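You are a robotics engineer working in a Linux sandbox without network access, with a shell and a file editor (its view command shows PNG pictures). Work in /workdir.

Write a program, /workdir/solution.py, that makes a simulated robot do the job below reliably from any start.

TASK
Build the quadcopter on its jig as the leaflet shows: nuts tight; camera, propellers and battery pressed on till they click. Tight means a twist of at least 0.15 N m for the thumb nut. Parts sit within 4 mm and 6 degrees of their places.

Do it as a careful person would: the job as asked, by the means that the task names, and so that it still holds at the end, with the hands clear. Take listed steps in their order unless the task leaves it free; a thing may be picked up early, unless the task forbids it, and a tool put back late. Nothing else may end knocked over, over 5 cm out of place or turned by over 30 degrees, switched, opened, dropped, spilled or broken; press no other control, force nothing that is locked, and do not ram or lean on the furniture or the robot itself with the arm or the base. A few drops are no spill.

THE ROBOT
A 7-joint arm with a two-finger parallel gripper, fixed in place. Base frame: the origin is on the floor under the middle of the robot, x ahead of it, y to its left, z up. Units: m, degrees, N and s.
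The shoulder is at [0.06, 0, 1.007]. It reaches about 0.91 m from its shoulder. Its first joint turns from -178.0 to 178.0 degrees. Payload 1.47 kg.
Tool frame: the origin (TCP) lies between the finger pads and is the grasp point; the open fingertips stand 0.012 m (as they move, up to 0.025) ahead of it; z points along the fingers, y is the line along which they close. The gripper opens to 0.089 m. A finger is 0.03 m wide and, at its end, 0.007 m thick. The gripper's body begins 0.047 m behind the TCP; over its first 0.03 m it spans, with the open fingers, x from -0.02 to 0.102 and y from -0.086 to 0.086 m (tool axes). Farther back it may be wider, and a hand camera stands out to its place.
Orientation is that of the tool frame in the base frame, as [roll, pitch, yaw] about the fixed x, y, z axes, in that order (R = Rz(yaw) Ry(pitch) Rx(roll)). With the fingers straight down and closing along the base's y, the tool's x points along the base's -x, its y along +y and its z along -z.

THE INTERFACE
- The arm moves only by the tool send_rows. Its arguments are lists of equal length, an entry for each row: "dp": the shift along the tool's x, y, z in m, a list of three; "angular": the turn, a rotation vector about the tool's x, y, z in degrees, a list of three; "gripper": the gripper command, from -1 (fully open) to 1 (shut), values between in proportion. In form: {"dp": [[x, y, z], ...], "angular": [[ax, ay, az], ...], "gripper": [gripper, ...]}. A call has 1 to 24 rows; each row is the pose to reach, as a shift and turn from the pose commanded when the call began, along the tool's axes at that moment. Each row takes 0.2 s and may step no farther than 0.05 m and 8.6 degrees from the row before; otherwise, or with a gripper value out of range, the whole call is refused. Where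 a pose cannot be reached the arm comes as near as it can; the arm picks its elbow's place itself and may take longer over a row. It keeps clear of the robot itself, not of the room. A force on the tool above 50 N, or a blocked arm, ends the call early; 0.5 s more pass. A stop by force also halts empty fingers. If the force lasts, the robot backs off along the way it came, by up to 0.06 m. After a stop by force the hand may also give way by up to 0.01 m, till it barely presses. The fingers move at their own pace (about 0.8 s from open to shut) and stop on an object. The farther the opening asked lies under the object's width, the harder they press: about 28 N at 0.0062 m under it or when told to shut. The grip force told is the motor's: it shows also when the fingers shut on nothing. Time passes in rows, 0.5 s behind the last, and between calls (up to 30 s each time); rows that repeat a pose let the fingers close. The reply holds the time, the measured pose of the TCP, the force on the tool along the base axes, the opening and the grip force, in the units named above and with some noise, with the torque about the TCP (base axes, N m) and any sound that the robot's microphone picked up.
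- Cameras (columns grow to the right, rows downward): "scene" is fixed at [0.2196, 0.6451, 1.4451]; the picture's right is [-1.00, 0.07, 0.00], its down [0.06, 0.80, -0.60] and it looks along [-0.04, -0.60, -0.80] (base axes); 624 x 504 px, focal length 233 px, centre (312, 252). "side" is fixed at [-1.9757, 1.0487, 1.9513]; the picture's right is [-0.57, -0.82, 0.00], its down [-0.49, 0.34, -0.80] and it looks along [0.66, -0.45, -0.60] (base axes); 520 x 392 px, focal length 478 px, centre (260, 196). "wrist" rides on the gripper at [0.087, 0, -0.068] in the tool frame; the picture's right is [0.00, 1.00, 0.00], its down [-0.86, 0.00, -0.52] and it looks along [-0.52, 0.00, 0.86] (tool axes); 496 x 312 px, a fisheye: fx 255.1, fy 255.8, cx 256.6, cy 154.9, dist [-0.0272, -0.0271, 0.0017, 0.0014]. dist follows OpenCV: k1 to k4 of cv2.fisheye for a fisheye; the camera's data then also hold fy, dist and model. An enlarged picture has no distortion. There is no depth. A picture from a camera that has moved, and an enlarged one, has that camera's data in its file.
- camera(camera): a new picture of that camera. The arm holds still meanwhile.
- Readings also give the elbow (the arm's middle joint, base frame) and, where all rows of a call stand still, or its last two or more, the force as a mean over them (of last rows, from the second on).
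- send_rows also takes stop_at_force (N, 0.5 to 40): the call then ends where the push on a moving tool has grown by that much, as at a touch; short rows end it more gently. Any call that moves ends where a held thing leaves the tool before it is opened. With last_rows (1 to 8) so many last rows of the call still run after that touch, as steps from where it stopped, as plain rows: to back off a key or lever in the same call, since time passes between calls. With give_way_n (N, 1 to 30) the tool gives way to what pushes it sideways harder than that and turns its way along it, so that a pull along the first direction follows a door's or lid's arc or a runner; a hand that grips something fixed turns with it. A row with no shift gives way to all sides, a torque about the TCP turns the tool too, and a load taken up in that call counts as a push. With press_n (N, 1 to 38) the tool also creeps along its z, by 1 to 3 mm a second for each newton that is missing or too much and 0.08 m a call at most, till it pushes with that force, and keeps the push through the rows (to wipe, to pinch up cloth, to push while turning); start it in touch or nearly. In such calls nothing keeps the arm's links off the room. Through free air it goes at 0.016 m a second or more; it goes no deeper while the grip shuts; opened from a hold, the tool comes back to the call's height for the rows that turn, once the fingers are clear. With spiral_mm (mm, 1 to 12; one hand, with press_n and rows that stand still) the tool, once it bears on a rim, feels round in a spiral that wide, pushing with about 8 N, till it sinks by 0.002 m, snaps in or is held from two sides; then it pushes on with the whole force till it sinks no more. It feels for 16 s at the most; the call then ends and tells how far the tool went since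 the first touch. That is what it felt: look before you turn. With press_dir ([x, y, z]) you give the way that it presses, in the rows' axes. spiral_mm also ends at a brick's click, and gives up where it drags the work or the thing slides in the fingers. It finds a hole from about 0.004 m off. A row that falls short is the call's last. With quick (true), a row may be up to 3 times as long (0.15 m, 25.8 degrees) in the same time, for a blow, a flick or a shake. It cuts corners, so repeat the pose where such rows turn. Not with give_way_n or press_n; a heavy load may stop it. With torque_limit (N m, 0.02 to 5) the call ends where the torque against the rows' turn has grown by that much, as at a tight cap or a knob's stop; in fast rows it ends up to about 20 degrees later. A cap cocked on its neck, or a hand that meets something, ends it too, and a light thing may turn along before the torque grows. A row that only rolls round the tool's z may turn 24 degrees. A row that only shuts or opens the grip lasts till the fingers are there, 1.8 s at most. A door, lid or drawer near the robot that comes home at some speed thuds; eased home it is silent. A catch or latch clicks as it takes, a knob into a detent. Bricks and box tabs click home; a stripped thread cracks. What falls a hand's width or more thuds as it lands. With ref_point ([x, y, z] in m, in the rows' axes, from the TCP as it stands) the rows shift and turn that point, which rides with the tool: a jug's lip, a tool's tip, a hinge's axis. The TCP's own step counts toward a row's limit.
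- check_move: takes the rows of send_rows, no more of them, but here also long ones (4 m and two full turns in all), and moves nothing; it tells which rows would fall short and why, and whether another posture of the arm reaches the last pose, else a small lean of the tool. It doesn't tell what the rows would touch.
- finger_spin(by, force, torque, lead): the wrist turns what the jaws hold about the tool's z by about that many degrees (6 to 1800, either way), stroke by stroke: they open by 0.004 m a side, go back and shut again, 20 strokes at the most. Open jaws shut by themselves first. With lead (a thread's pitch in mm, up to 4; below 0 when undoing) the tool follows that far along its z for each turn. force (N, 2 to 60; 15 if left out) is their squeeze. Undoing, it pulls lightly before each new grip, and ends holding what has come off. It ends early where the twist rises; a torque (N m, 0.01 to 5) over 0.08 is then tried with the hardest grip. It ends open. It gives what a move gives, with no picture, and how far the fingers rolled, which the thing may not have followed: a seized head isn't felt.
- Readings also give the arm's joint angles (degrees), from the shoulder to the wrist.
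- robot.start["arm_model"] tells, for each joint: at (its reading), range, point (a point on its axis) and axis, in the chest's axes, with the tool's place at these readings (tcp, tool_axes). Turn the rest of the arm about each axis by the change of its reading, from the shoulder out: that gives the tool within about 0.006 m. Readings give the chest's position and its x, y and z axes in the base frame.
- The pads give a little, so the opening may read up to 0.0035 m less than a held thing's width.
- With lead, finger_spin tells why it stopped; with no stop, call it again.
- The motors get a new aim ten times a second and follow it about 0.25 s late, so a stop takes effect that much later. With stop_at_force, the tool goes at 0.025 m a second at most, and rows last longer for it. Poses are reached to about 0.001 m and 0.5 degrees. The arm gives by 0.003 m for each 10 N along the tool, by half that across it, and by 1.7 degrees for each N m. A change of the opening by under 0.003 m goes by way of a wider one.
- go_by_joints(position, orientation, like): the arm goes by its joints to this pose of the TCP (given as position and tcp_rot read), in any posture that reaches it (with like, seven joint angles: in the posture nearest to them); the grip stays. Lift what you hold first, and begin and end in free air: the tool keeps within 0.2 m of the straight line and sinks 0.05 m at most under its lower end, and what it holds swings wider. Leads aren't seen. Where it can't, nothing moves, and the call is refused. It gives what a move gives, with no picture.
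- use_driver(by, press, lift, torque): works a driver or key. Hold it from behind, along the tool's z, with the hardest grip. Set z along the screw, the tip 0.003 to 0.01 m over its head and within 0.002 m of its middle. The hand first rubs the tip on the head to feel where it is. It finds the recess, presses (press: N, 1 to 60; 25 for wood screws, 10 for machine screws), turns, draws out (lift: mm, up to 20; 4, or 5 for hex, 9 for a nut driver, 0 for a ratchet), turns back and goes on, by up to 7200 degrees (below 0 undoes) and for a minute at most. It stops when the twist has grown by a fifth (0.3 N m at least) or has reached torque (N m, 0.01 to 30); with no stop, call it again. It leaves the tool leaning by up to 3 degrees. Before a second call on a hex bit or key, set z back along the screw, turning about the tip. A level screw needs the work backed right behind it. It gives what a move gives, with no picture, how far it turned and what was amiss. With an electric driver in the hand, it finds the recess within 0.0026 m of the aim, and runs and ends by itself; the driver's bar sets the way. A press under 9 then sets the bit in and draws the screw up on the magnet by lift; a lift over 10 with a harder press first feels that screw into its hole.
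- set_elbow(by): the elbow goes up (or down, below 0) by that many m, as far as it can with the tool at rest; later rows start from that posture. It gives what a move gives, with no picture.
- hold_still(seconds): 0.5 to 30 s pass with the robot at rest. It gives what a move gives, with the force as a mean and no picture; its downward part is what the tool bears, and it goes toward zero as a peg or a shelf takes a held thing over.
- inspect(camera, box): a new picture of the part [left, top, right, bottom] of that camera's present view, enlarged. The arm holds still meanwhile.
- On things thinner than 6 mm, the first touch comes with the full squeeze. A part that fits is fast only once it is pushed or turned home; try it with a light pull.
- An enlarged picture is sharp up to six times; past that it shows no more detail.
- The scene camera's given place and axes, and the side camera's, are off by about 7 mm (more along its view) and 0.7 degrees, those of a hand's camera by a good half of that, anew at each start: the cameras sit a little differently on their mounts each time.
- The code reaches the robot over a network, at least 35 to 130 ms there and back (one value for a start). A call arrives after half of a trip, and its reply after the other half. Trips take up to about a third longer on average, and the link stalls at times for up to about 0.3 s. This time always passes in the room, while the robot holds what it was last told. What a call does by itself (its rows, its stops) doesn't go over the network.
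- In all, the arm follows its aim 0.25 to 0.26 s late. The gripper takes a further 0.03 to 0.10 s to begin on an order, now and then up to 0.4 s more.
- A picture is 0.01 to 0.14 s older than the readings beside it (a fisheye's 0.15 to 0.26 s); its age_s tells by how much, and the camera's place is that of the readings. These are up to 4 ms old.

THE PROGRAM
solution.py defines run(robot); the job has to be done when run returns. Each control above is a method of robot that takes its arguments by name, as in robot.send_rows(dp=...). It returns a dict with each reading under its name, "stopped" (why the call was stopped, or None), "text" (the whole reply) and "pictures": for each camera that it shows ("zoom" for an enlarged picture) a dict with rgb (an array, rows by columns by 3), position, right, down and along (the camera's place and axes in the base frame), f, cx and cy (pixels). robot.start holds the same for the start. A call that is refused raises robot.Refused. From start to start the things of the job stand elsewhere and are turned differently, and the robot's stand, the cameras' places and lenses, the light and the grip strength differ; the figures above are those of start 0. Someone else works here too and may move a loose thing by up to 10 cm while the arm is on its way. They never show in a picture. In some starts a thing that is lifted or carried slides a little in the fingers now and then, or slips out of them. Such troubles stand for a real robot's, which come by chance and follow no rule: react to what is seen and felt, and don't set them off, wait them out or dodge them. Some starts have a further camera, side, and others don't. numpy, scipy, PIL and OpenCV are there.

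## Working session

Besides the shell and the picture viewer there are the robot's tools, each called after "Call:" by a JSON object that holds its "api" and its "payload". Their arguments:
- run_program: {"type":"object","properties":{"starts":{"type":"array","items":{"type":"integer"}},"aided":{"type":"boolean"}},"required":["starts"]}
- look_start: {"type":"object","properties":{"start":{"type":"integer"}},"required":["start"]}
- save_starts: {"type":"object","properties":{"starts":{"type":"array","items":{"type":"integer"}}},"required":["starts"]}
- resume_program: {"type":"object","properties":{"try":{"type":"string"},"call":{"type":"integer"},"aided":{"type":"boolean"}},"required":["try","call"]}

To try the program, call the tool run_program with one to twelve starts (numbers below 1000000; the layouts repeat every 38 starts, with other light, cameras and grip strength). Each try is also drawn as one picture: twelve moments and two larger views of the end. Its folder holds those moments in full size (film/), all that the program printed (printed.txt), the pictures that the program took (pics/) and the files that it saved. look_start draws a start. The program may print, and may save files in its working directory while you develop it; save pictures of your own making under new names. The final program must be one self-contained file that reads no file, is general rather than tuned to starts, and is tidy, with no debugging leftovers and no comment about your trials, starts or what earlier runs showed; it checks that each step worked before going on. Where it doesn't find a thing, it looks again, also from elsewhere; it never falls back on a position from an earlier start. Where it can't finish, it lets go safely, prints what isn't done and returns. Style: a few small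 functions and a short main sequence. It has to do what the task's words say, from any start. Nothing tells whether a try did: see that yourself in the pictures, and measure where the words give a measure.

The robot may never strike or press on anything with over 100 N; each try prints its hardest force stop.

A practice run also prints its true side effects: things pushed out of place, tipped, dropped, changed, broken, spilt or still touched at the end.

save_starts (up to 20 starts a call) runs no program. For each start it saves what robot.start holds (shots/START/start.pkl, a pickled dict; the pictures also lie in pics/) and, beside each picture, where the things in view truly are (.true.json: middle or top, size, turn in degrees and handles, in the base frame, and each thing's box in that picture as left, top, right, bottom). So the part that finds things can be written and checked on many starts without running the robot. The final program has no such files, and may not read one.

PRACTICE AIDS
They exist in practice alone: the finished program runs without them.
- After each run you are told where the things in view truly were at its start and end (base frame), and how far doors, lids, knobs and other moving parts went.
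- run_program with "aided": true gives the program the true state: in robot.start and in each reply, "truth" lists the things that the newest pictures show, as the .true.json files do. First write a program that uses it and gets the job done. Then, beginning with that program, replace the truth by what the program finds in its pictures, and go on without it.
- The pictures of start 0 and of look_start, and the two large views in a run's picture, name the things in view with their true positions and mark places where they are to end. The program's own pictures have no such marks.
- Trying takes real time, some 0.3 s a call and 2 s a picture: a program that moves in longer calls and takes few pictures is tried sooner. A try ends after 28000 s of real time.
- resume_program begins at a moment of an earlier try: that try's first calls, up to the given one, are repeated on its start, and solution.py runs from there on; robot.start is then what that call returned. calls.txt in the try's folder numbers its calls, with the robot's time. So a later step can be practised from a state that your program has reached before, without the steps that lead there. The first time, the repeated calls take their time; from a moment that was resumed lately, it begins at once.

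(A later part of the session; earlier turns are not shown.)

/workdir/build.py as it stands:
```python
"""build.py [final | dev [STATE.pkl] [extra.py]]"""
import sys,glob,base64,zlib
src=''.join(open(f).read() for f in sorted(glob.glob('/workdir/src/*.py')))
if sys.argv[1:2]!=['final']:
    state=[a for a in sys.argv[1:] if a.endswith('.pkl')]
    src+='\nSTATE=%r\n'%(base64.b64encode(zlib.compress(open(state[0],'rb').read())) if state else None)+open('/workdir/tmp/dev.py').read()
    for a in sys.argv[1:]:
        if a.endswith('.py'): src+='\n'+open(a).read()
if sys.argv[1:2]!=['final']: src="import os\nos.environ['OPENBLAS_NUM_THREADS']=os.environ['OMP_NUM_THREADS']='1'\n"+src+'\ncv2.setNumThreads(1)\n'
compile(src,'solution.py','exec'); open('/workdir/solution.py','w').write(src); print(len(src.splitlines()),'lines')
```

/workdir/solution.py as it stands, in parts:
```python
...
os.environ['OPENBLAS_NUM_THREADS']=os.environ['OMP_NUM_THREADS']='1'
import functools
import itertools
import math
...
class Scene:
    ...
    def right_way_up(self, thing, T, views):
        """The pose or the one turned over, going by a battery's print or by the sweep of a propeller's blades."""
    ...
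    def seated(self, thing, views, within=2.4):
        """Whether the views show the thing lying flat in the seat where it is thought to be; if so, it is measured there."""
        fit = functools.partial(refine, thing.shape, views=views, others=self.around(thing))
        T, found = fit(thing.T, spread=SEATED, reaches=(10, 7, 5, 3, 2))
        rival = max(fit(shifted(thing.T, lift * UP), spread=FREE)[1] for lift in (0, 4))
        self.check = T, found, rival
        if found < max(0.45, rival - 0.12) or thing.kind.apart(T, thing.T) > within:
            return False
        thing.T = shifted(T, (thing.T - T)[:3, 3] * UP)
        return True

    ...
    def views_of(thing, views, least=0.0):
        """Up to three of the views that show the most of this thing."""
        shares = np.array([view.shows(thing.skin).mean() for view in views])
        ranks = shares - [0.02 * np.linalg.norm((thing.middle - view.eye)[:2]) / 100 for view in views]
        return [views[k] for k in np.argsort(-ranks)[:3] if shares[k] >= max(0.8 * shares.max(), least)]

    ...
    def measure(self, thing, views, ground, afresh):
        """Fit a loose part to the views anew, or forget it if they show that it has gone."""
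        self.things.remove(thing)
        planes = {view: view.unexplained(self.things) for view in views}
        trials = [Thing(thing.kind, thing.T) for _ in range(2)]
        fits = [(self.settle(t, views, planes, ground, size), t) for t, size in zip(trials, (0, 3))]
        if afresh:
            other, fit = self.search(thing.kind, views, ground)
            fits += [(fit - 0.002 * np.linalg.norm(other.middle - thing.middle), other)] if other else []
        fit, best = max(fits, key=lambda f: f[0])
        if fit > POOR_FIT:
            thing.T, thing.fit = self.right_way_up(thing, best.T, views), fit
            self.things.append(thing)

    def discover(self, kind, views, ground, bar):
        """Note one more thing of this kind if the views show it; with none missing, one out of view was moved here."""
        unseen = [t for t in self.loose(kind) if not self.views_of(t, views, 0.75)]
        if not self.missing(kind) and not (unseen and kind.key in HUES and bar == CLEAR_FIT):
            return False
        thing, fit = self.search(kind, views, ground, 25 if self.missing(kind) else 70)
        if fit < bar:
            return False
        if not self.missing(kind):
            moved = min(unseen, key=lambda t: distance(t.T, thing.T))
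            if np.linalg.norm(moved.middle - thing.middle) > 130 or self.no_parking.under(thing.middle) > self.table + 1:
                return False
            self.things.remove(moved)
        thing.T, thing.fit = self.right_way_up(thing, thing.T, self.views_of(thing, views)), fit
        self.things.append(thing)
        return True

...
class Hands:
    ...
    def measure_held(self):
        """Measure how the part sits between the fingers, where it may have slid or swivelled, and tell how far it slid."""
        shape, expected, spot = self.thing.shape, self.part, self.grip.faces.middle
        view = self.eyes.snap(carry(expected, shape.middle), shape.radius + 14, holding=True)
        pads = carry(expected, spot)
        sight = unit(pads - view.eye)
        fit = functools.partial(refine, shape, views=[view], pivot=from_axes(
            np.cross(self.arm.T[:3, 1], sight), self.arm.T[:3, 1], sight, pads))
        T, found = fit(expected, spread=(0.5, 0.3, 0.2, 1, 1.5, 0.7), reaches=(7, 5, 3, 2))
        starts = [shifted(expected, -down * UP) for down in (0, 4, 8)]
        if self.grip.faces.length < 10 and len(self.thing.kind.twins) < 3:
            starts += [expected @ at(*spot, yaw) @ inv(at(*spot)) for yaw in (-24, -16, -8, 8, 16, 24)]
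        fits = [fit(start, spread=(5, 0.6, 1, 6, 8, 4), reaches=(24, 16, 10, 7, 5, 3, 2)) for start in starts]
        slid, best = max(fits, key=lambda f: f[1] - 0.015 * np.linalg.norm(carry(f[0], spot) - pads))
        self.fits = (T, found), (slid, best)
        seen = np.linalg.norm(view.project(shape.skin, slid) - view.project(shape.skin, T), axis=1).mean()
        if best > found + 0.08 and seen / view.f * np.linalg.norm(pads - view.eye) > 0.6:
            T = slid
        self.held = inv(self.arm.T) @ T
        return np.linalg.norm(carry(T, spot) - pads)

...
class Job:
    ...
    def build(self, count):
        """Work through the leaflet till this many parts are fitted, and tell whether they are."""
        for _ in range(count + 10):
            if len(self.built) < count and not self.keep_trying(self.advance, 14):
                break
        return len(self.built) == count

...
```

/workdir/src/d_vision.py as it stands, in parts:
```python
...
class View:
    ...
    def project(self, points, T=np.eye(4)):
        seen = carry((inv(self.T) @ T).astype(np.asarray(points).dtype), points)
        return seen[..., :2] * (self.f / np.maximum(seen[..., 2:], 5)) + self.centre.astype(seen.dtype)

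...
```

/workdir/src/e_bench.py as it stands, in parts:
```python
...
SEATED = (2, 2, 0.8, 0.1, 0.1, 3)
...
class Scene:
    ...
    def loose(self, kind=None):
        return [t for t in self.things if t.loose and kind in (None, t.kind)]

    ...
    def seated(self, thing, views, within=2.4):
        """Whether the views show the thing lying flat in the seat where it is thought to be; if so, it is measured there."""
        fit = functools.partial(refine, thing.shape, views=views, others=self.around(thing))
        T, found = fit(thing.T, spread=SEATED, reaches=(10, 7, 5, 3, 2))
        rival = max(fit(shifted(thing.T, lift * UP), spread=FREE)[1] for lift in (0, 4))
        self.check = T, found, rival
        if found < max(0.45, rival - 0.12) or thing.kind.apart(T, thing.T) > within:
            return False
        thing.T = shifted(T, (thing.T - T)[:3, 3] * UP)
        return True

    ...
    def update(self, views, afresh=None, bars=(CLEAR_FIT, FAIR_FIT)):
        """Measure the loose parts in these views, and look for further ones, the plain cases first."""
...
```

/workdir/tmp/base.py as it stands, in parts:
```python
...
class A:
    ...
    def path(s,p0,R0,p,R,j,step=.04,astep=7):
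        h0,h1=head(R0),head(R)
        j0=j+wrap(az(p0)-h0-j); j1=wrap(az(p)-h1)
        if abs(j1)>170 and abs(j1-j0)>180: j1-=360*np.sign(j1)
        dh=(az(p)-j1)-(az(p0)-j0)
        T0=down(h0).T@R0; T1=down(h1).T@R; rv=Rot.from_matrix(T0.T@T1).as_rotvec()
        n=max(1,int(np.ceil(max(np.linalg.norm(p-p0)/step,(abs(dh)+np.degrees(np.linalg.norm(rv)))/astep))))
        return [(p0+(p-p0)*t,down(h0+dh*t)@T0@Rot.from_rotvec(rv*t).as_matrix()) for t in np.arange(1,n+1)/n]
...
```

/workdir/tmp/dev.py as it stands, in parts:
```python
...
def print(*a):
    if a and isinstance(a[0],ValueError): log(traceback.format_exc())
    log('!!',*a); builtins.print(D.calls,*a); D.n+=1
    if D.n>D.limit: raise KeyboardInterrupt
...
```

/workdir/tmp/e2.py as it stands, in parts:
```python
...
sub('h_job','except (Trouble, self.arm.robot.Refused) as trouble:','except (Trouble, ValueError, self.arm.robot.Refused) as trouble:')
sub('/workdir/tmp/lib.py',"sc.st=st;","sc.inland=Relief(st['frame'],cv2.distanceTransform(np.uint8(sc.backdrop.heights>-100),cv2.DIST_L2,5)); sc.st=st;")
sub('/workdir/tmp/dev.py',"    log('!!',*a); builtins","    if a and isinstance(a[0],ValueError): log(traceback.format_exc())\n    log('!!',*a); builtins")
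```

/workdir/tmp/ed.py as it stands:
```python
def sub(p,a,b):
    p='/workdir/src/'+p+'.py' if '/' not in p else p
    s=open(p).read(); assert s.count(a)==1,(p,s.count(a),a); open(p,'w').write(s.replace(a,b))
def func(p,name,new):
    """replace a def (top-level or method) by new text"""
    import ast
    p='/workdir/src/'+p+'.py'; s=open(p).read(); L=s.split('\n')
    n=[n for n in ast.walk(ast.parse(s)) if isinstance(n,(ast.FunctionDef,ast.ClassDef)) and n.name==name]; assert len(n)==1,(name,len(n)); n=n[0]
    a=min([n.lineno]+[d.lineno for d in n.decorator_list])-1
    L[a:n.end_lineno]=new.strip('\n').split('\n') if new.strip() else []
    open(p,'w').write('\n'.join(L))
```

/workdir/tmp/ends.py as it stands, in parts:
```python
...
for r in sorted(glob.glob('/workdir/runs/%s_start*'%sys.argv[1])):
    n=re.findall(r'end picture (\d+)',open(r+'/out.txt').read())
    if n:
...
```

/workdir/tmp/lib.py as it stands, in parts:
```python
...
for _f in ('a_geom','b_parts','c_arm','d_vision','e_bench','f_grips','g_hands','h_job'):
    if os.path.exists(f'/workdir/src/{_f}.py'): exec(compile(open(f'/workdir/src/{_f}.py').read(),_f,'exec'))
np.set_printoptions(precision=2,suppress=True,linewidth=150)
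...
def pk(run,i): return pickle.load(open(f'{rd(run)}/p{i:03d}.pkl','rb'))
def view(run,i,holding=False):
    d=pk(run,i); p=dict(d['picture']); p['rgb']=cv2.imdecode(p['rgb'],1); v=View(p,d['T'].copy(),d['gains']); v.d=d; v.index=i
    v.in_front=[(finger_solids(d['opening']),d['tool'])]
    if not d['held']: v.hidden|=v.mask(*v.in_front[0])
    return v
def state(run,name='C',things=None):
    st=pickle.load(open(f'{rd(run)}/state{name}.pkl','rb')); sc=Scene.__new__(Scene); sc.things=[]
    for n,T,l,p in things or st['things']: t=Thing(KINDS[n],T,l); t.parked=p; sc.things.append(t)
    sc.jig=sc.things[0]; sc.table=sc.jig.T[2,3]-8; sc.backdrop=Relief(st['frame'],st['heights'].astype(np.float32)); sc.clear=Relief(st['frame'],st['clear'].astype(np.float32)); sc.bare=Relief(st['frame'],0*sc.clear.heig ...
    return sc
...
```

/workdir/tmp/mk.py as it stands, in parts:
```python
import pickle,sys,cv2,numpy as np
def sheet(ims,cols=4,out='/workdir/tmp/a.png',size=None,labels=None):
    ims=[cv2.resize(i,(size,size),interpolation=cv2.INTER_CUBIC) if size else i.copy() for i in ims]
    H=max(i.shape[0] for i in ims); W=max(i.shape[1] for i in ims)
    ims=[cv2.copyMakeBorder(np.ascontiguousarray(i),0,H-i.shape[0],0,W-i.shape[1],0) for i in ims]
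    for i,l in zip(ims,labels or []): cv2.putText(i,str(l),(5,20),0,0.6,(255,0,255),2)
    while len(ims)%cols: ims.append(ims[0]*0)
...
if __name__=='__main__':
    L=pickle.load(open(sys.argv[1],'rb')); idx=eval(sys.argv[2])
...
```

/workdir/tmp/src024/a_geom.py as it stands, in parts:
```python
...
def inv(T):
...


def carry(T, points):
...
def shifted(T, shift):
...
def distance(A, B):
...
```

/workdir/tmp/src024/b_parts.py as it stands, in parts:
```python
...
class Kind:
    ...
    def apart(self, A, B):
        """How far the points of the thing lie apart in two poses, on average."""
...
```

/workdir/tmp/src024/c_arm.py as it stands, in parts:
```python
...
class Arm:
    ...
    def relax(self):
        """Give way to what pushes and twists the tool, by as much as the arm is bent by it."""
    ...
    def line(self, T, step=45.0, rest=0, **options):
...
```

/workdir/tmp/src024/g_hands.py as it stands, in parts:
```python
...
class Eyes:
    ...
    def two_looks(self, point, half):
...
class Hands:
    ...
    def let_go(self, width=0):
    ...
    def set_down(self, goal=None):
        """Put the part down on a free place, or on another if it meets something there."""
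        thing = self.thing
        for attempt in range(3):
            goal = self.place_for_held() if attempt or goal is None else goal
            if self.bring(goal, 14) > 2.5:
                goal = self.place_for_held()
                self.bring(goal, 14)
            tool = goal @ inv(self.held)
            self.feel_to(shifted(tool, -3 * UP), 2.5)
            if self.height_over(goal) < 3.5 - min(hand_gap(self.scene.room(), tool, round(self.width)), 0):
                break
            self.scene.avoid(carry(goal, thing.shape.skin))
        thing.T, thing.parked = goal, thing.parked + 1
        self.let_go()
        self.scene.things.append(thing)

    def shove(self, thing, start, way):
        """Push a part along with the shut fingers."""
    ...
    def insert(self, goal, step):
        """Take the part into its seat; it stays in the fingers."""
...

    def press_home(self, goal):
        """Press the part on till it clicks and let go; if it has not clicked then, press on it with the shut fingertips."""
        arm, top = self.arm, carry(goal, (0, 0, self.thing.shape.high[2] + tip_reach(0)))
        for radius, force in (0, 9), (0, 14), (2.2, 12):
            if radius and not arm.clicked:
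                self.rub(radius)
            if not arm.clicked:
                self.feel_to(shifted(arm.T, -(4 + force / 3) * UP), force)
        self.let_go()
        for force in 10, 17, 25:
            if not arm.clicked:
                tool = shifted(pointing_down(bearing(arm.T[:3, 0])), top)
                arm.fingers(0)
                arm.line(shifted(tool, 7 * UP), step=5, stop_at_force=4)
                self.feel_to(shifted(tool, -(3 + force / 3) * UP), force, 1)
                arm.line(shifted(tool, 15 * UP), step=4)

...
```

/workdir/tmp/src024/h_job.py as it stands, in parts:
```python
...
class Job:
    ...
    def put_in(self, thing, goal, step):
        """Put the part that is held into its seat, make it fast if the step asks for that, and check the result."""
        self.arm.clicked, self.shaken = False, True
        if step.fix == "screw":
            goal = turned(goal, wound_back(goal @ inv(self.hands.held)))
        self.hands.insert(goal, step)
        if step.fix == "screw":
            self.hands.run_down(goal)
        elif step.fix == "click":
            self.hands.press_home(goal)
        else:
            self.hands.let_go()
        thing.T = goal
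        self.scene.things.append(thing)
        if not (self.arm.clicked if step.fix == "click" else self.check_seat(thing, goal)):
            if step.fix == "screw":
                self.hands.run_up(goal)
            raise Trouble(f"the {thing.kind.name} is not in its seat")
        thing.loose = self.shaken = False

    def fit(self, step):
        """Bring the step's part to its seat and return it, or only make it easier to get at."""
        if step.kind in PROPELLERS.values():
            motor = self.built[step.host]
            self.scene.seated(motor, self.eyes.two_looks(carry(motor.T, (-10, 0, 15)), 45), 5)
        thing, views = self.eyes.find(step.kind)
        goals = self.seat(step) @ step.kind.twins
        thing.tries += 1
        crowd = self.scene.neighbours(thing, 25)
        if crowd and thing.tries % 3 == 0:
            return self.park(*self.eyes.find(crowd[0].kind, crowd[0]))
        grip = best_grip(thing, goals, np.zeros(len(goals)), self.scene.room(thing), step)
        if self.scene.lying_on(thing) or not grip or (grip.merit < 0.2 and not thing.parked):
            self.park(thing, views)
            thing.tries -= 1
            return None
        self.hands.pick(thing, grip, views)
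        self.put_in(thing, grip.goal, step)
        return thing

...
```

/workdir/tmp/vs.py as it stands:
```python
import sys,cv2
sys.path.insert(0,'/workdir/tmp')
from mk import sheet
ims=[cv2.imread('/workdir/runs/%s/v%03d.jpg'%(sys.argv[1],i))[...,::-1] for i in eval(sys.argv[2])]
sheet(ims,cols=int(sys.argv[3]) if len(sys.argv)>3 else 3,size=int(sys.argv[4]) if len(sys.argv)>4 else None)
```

View /workdir/tmp/a.png

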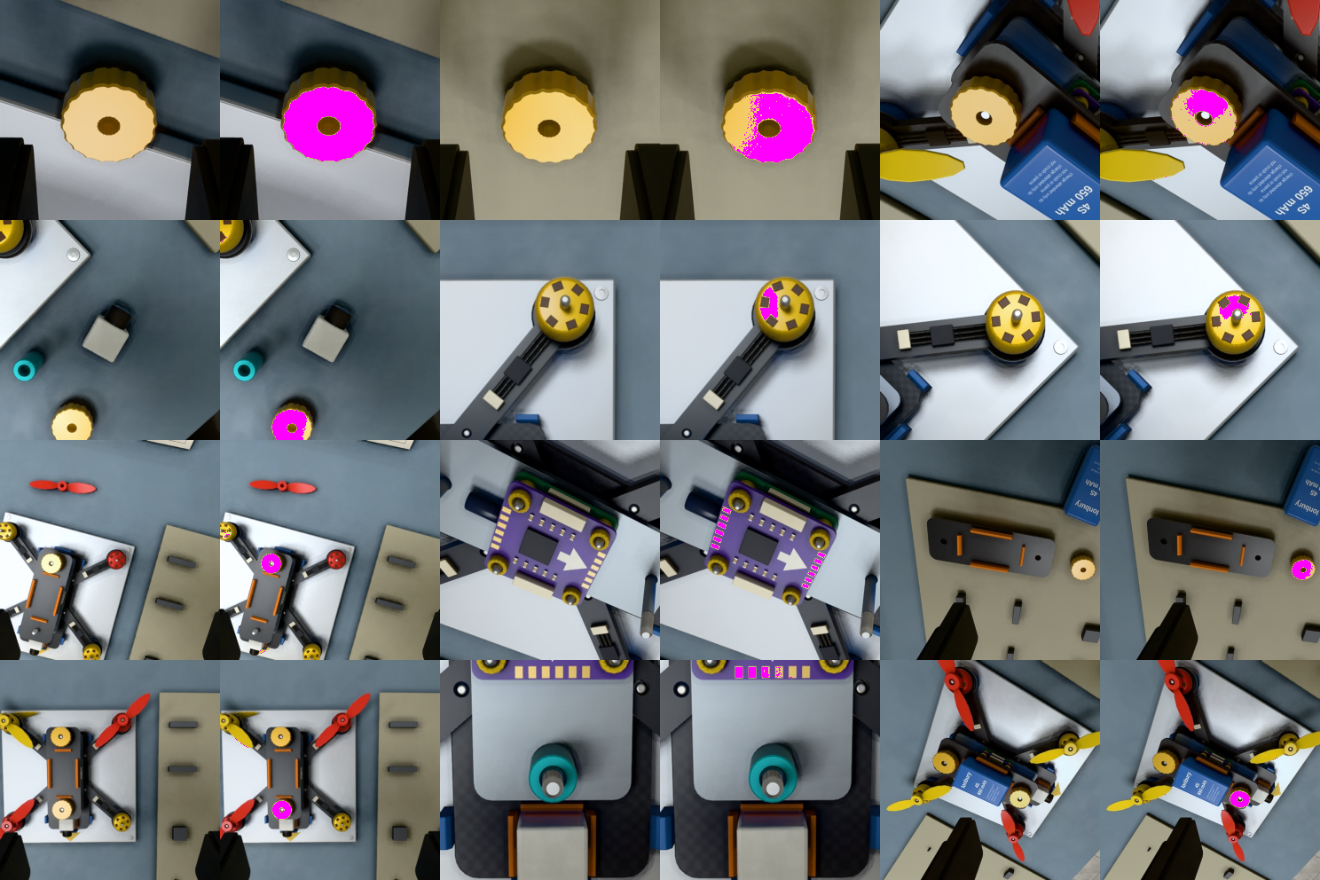

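```bash
cd /workdir && python - <<'E'
import sys; sys.path.insert(0,'tmp')
from ed import *
sub('e_bench',"T, found = fit(thing.T, spread=SEATED, reaches=(10, 7, 5, 3, 2))","T, found = fit(thing.T, spread=SEATED, reaches=[r for r in (28, 22, 16, 10, 7, 5, 3, 2) if r < 5 * within])")
sub('h_job',"self.eyes.two_looks(carry(motor.T, (-10, 0, 15)), 45), 5)","self.eyes.two_looks(carry(motor.T, (-10, 0, 15)), 45), 7)")
sub('g_hands','''    def press_home(self, goal):
        """Press the part on till it clicks and let go; if it has not clicked then, press on it with the shut fingertips."""
''','''    def press_home(self, goal, place):
        """Press the part on till it clicks, and take it to its place if what carries it has swung aside within its play.
        If it does not click between the fingers, press on it with their shut tips."""
''')
sub('g_hands','''force)
        self.let_go()
        for force in 10, 17, 25:
''','''force)
        if arm.clicked and distance(goal, place) > 2.5:
            arm.relax()
            arm.line(shifted(arm.aim, (place - goal)[:3, 3] * [1, 1, 0]), step=1, stop_at_force=6)
        self.let_go()
        for force in 10, 17, 25:
''')
sub('h_job',"self.hands.press_home(goal)","self.hands.press_home(goal, self.built[0].T @ step.seat)")
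E
cat > tmp/t1.py <<'E'
import sys,glob,re; sys.path.insert(0,'/workdir/tmp')
from lib import *
for run in sorted(glob.glob('runs/023*')+glob.glob('runs/021*')):
    txt=open(run+'/out.txt').read()
    if 'STEP 14' not in txt: continue
    o=[]
    for m in re.finditer(r'check (\w+ motor arm) (\w+) (\S+) \S+ \[(.*?)\] \[.*?\] (\d+)',txt[txt.index('STEP 14'):]):
        i=int(m[5]); vs=[view(run[5:],k) for k in (i-1,i)]; sc=state(run[5:],'14',vs[1].d['things'])
        t=min([t for t in sc.things if t.kind.name==m[1]],key=lambda t:np.linalg.norm(vs[1].project(t.T[:3,3][None])[0]-248)); b=t.T.copy()
        ok=sc.seated(t,vs,7); d=(inv(b)@t.T)[:2,3]; old=np.array(m[4].split(),float)[:2]
        o.append('%s%s %.2f %.1f'%(m[2][0],'T' if ok else 'F',sc.check[1],np.linalg.norm(d-old)))
    print(run[5:],o)
E
python tmp/t1.py
```

```text
021_start40 ['TT 0.69 0.0', 'TT 0.57 0.4', 'TT 0.76 0.0', 'TT 0.72 0.0', 'TT 0.73 0.0']
021_start41 ['TT 0.70 0.0', 'TT 0.72 0.0', 'TT 0.78 0.0', 'TT 0.76 0.0']
021_start43 ['TT 0.72 0.0', 'TT 0.69 0.0', 'TT 0.72 0.0', 'TT 0.70 0.0']
021_start47 ['TT 0.70 0.0', 'TT 0.71 0.0', 'TT 0.80 0.0', 'TT 0.70 0.0', 'TT 0.75 0.0', 'TT 0.71 0.0']
021_start48 ['TT 0.68 0.0', 'TT 0.71 0.0', 'TT 0.66 0.0', 'TT 0.73 0.0', 'TT 0.70 0.0']
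021_start49 ['TT 0.74 0.0', 'TT 0.69 0.0', 'TT 0.69 0.0', 'TT 0.76 0.0', 'TT 0.74 0.0', 'TT 0.65 0.0', 'TT 0.75 0.0', 'TT 0.72 0.0', 'TT 0.68 0.0']
021_start51 ['TT 0.76 0.0', 'TT 0.67 0.0', 'TT 0.78 0.0', 'TT 0.75 0.0', 'TT 0.72 0.0']
021_start53 ['TT 0.74 0.0', 'TT 0.74 0.0', 'TT 0.73 0.0', 'TT 0.73 0.0', 'TT 0.74 0.0']
021_start57 ['FT 0.75 2.1', 'TT 0.59 0.0', 'TT 0.77 0.0', 'TT 0.73 0.0']
023_start20 ['TT 0.71 0.0', 'TT 0.74 0.0', 'TT 0.71 0.0', 'TT 0.77 0.0', 'TT 0.79 0.0']
023_start21 ['TT 0.74 0.0', 'TT 0.71 0.0', 'TT 0.76 0.0', 'TT 0.77 0.1', 'TT 0.76 0.0', 'TT 0.75 0.0']
023_start22 ['TT 0.75 0.0', 'TT 0.72 0.0', 'TT 0.70 0.0', 'TT 0.77 0.0', 'TT 0.73 0.0', 'TT 0.71 0.0']
023_start23 ['TT 0.71 0.0', 'TT 0.65 0.0', 'TT 0.75 0.0', 'TT 0.73 0.0', 'TT 0.67 0.0']
023_start24 ['TT 0.73 0.0', 'TT 0.70 0.0', 'TT 0.78 0.0', 'TT 0.72 0.0']
023_start25 ['TT 0.68 0.0', 'TT 0.67 0.0', 'TT 0.62 0.0', 'TT 0.78 0.0', 'TT 0.77 0.0', 'TT 0.65 0.0']
023_start26 ['TT 0.73 0.0', 'TT 0.72 0.0', 'TT 0.70 0.0', 'TT 0.74 0.0', 'TT 0.74 0.0', 'TT 0.68 0.0', 'TT 0.73 0.0', 'TT 0.71 0.0', 'TT 0.73 0.0', 'TT 0.72 0.0', 'TT 0.71 0.0', 'TT 0.72 0.0', 'TT 0.69 0.0', 'TT 0.71 0.0', 'TT 0.66 0.0', 'TT 0.68 0.0', 'TT 0.71 0.0', 'TT 0.72 0.0']
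023_start27 ['TT 0.74 0.0', 'TT 0.70 0.0', 'TT 0.76 0.0', 'TT 0.75 0.0']
023_start84 ['TT 0.75 0.0', 'TT 0.73 0.0', 'TT 0.76 0.6', 'TT 0.76 0.0']
023_start85 ['FT 0.72 4.1', 'FT 0.70 5.4', 'TT 0.70 0.0', 'TT 0.72 0.0', 'TT 0.76 0.0', 'TT 0.66 0.0']
```

```bash
cd /workdir && cat > tmp/t6.py <<'E'
import sys,glob,re; sys.path.insert(0,'/workdir/tmp')
from lib import *
cv2.setNumThreads(1)
for run in sorted(glob.glob('runs/023*')+glob.glob('runs/021*'))[int(sys.argv[1])::2]:
    r=run[5:]; sc=state(r,'C'); call=sc.st['call']; old=sc.loose(); sc.things=[t for t in sc.things if not t.loose]
    ids=[i for i in range(3,40) if os.path.exists(f'{run}/p{i:03d}.pkl') and pk(r,i)['call']<=call]
    k=[i for i in ids if len(pk(r,i)['things'])>=1]; 
    vs=[view(r,i) for i in ids]; 
    cal=[v for v in vs if np.abs(v.d['mount']-vs[-1].d['mount']).max()<1e-6]
    vs=cal[2:]
    t0=time.time(); sc.update(vs); new=sc.loose()
    diff=[(t.kind.name,carry(inv(sc.jig.T),t.middle).round().tolist(),round(t.fit,2)) for t in new if not any(o.kind is t.kind and o.kind.apart(o.T,t.T)<8 for o in old)]
    gone=[(t.kind.name,carry(inv(sc.jig.T),t.middle).round().tolist()) for t in old if not any(o.kind is t.kind and o.kind.apart(o.T,t.T)<8 for o in new)]
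    print(r,len(vs),len(old),len(new),'%.0fs'%(time.time()-t0),'NEW',diff,'GONE',gone,flush=True)
E
export OMP_NUM_THREADS=1 OPENBLAS_NUM_THREADS=1; (python tmp/t6.py 0 > tmp/o0.txt &  python tmp/t6.py 1 > tmp/o1.txt; wait); cat tmp/o0.txt tmp/o1.txt | sort | cut -c1-420
```

```text
021_start40 14 19 19 18s NEW [] GONE []
021_start41 15 18 19 20s NEW [('thumb nut', [167.0, 96.0, -2.0], np.float64(0.95))] GONE []
021_start43 15 19 19 16s NEW [] GONE []
021_start46 15 19 19 17s NEW [] GONE []
021_start47 14 19 19 15s NEW [] GONE []
021_start48 13 19 19 18s NEW [] GONE []
021_start49 15 19 19 18s NEW [('camera', [17.0, 55.0, 11.0], np.float64(0.9))] GONE [('camera', [18.0, 56.0, 12.0])]
021_start51 15 19 19 18s NEW [('camera', [-102.0, 79.0, 6.0], np.float64(0.85))] GONE [('camera', [-256.0, -33.0, 6.0])]
021_start53 13 19 19 15s NEW [] GONE []
021_start57 15 19 19 18s NEW [] GONE []
023_start20 13 19 19 16s NEW [] GONE []
023_start21 15 19 19 20s NEW [] GONE []
023_start22 15 19 19 17s NEW [] GONE []
023_start23 15 19 19 15s NEW [('yellow propeller', [195.0, -349.0, 2.0], np.float64(0.96)), ('camera', [113.0, 394.0, 7.0], np.float64(0.86))] GONE [('yellow propeller', [195.0, -349.0, -1.0]), ('camera', [115.0, 387.0, 2.0])]
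023_start24 13 19 19 16s NEW [] GONE []
023_start25 15 19 19 15s NEW [('battery', [171.0, 409.0, 11.0], np.float64(0.92)), ('red motor arm', [-82.0, -377.0, 26.0], np.float64(0.98)), ('thumb nut', [155.0, 100.0, -3.0], np.float64(1.0))] GONE [('battery', [171.0, 409.0, 11.0]), ('red motor arm', [-84.0, -378.0, 14.0]), ('thumb nut', [-356.0, 244.0, 6.0])]
023_start26 14 19 19 17s NEW [] GONE []
023_start27 15 19 19 18s NEW [] GONE []
023_start84 15 18 19 19s NEW [('thumb nut', [166.0, 91.0, -1.0], np.float64(0.91))] GONE []
023_start85 14 18 19 20s NEW [('thumb nut', [-84.0, 105.0, 2.0], np.float64(1.02)), ('yellow motor arm', [128.0, -117.0, 12.0], np.float64(0.85))] GONE [('thumb nut', [154.0, -91.0, 3.0])]
```

```bash
cd /workdir && python tmp/vs.py 023_start25 "[140,141,142,143,156,157,158,159]" 4 330
```

```text
(no output)
```

View /workdir/tmp/a.png

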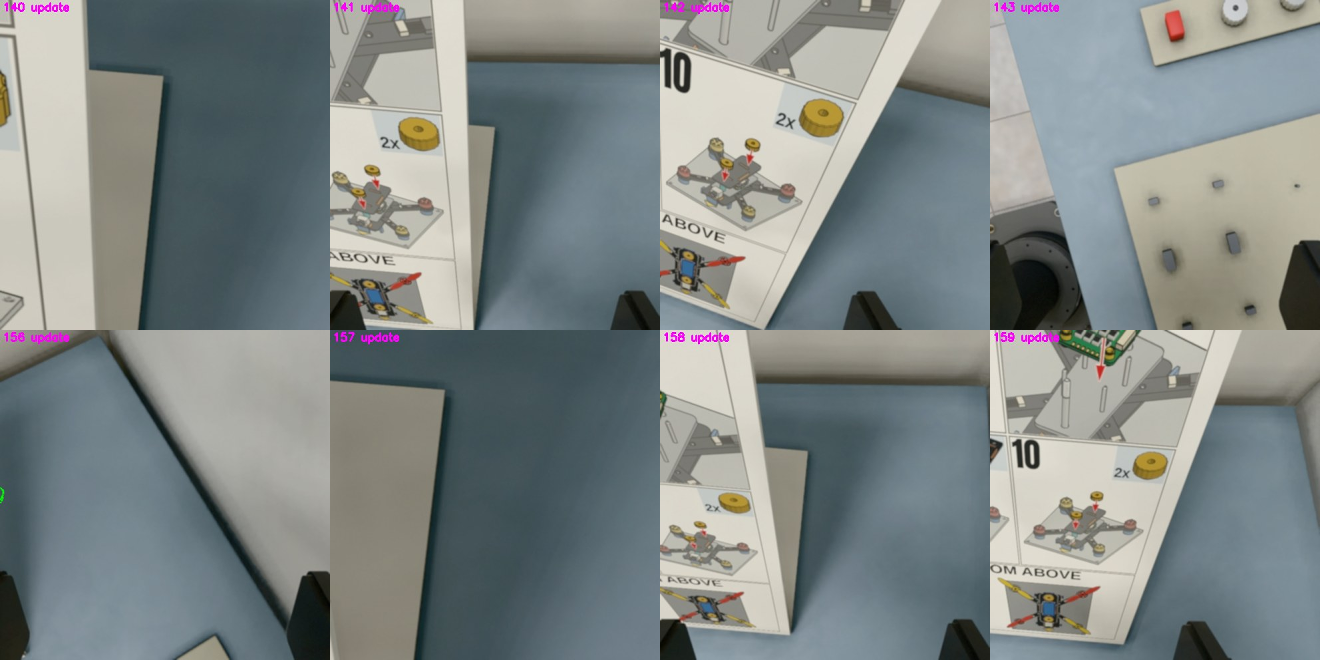

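```bash
cd /workdir && python - <<'E'
import sys; sys.path.insert(0,'tmp')
from ed import *
sub('e_bench',"        self.check = T, found, rival\n","")
sub('e_bench',"thing.T, thing.fit = self.right_way_up(thing, best.T, views), fit","thing.T = self.right_way_up(thing, best.T, views)")
sub('e_bench',"thing.T, thing.fit = self.right_way_up(thing, thing.T, self.views_of(thing, views)), fit","thing.T = self.right_way_up(thing, thing.T, self.views_of(thing, views))")
sub('g_hands',"        self.fits = (T, found), (slid, best)\n","")
sub('a_geom',"import functools\n",'''"""Builds the quadcopter on its jig.

The hand camera finds the jig, the cards and the loose parts by fitting models of them to its pictures. Each step of
the leaflet then picks its part, lets it down into its seat by touch, makes it fast and checks the result. A part that
lies awkwardly is first parked on a free place. The main sequence is run(), at the end of the file.
"""
import functools
''')
open('tmp/patches.py','w').write('''PATCHES=[("        if found < max(0.45, rival","        self.check = T, found, rival\\n        if found < max(0.45, rival"),
("thing.T = self.right_way_up(thing, best.T, views)","thing.T, thing.fit = self.right_way_up(thing, best.T, views), fit"),
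("thing.T = self.right_way_up(thing, thing.T, self.views_of(thing, views))","thing.T, thing.fit = self.right_way_up(thing, thing.T, self.views_of(thing, views)), fit"),
("        seen = np.linalg.norm(view.project(shape.skin, slid)","        self.fits = (T, found), (slid, best)\\n        seen = np.linalg.norm(view.project(shape.skin, slid)")]
def patched(s):
    for a,b in PATCHES: s=s.replace(a,b)
    return s
''')
sub('/workdir/build.py',"    state=[a for","    sys.path.insert(0,'/workdir/tmp'); from patches import *; assert all(src.count(a)==1 for a,b in PATCHES); src=patched(src)\n    state=[a for")
sub('/workdir/tmp/lib.py',"exec(compile(open(f'/workdir/src/{_f}.py').read(),_f,'exec'))","exec(compile(__import__('patches').patched(open(f'/workdir/src/{_f}.py').read()),_f,'exec'))")
E
python build.py final && python -m pyflakes solution.py 2>&1 | head; python - <<'E'
import ast,re,collections
s=open('/workdir/solution.py').read()
names=collections.Counter(re.findall(r'[A-Za-z_]\w*',s))
for n in ast.walk(ast.parse(s)):
    if isinstance(n,(ast.FunctionDef,ast.ClassDef)) and names[n.name]<2: print('unused',n.name)
    if isinstance(n,ast.Name) and isinstance(n.ctx,ast.Store) and names[n.id]<2: print('unused var',n.id)
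    if isinstance(n,ast.Attribute) and isinstance(n.ctx,ast.Store) and names[n.attr]<2: print('unused attr',n.attr)
print(max(map(len,s.splitlines())),sum(len(l)>130 for l in s.splitlines()))
E
cat tmp/fake.py | head -50; python build.py; time python tmp/fake.py 023_start25 1 0.0 2>&1 | tail -5
```

```text
2047 lines
python3.13: No module named pyflakes
131 3
"""kinematic smoke test of the job logic, with vision stubbed"""
import sys,pickle,random; sys.path.insert(0,'/workdir/tmp')
from lib import *
random.seed(int(sys.argv[2])); P=float(sys.argv[3])
class Fake:
    class Refused(Exception): pass
    def __init__(s):
        s.start=start(0); s.T=shifted(pointing_down(0),(420,0,1000)); s.o=89; s.n=0; s.t=0; s.j1=0; s.w=0; s.total=0
    def reply(s,stopped=None,text=''):
        s.n+=1; r=posture(s.T)[2]; s.w=s.w+wrap(r-s.w)
        return {'position':s.T[:3,3]/1000,'tcp_rot':Rotation.from_matrix(s.T[:3,:3]).as_euler('xyz',degrees=True),'opening':s.o/1000,'grip_force':25,'ft_force':[0,0,3.0*(random.random()<.1)],'moment':[0,0,0],
          'joint angles':[170 if random.random()<.01 else 0,0,0,0,0,0,s.w],'text':text,'stopped':stopped,'elbow':[.06,0,1.3]}
    def send_rows(s,dp,angular,gripper,**k):
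        assert 1<=len(dp)<=24,len(dp); A=s.T; prev=np.eye(4); s.t+=.5+.2*len(dp); stop=None
        for d,a in zip(dp,angular):
            R=pose(np.array(d)*1000,a); lim=24 if not np.any(d) and not np.any(a[:2]) else 8.6
            assert distance(R,prev)<=50 and angle_between(R,prev)<=lim,(distance(R,prev),angle_between(R,prev)); prev=R; s.T=A@R; s.w=s.w+wrap(posture(s.T)[2]-s.w)
            if 'stop_at_force' in k and random.random()<P/5: stop='touch'; break
            if k.get('torque_limit',0)>.205 and random.random()<.3: stop='torque'; break
        s.o=max((1-gripper[-1])/2*89,WIDTH[0] if gripper[-1]==1 else 0)
        return s.reply(stop,'heard: snap' if k.get('stop_at_force',0)>8 and random.random()<.4 else '')
    def go_by_joints(s,position,orientation,like): s.T=pose(np.array(position)*1000,Rotation.from_euler('xyz',orientation,degrees=True).as_rotvec(degrees=True)); s.w=posture(s.T)[2]; return s.reply()
    def set_elbow(s,by): return s.reply()
WIDTH=[0]
_pick=Hands.pick
def pick(s,t,g,v): WIDTH[0]=g.faces.width; print('pick',t.kind.name,gs(g)); return _pick(s,t,g,v)
Hands.pick=pick
class V: 
    def __init__(s,T): s.eye=(T@HAND_CAMERA)[:3,3]
Eyes.snap=lambda s,*a,**k:V(s.arm.T)
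def survey(s): s.scene=state(sys.argv[1]); s.arm.note(s.arm.robot.reply()); return True
Eyes.survey=survey; Scene.update=lambda *a,**k:None; Scene.confirm=lambda *a:random.random()>P; Scene.seated=lambda *a:random.random()>P
Eyes.study=lambda s,t:s.two_looks(t.middle,t.shape.radius+42)
Hands.measure_held=lambda s:0
r=Fake(); run(r); print('calls',r.n,'time',r.t)
2168 lines
the fingers cannot get at the thumb nut
the fingers cannot get at the thumb nut
the fingers cannot get at the thumb nut
not done: thumb nut, yellow propeller, red propeller, red propeller, yellow propeller, battery, tightening the nuts
calls 427 time 785.1999999999994
real	0m38.486s
user	0m36.900s
sys	0m1.725s
```

```bash
cd /workdir && python tmp/fake.py 023_start85 1 0.0 2>&1 | tail -3
```

```text
no yellow motor arm was found
not done: yellow motor arm, clamp plate, speed controller, flight controller, camera, sleeve, sleeve, top plate, thumb nut, thumb nut, yellow propeller, red propeller, red propeller, yellow propeller, battery, tightening the nuts
calls 1151 time 2672.9999999999977
```

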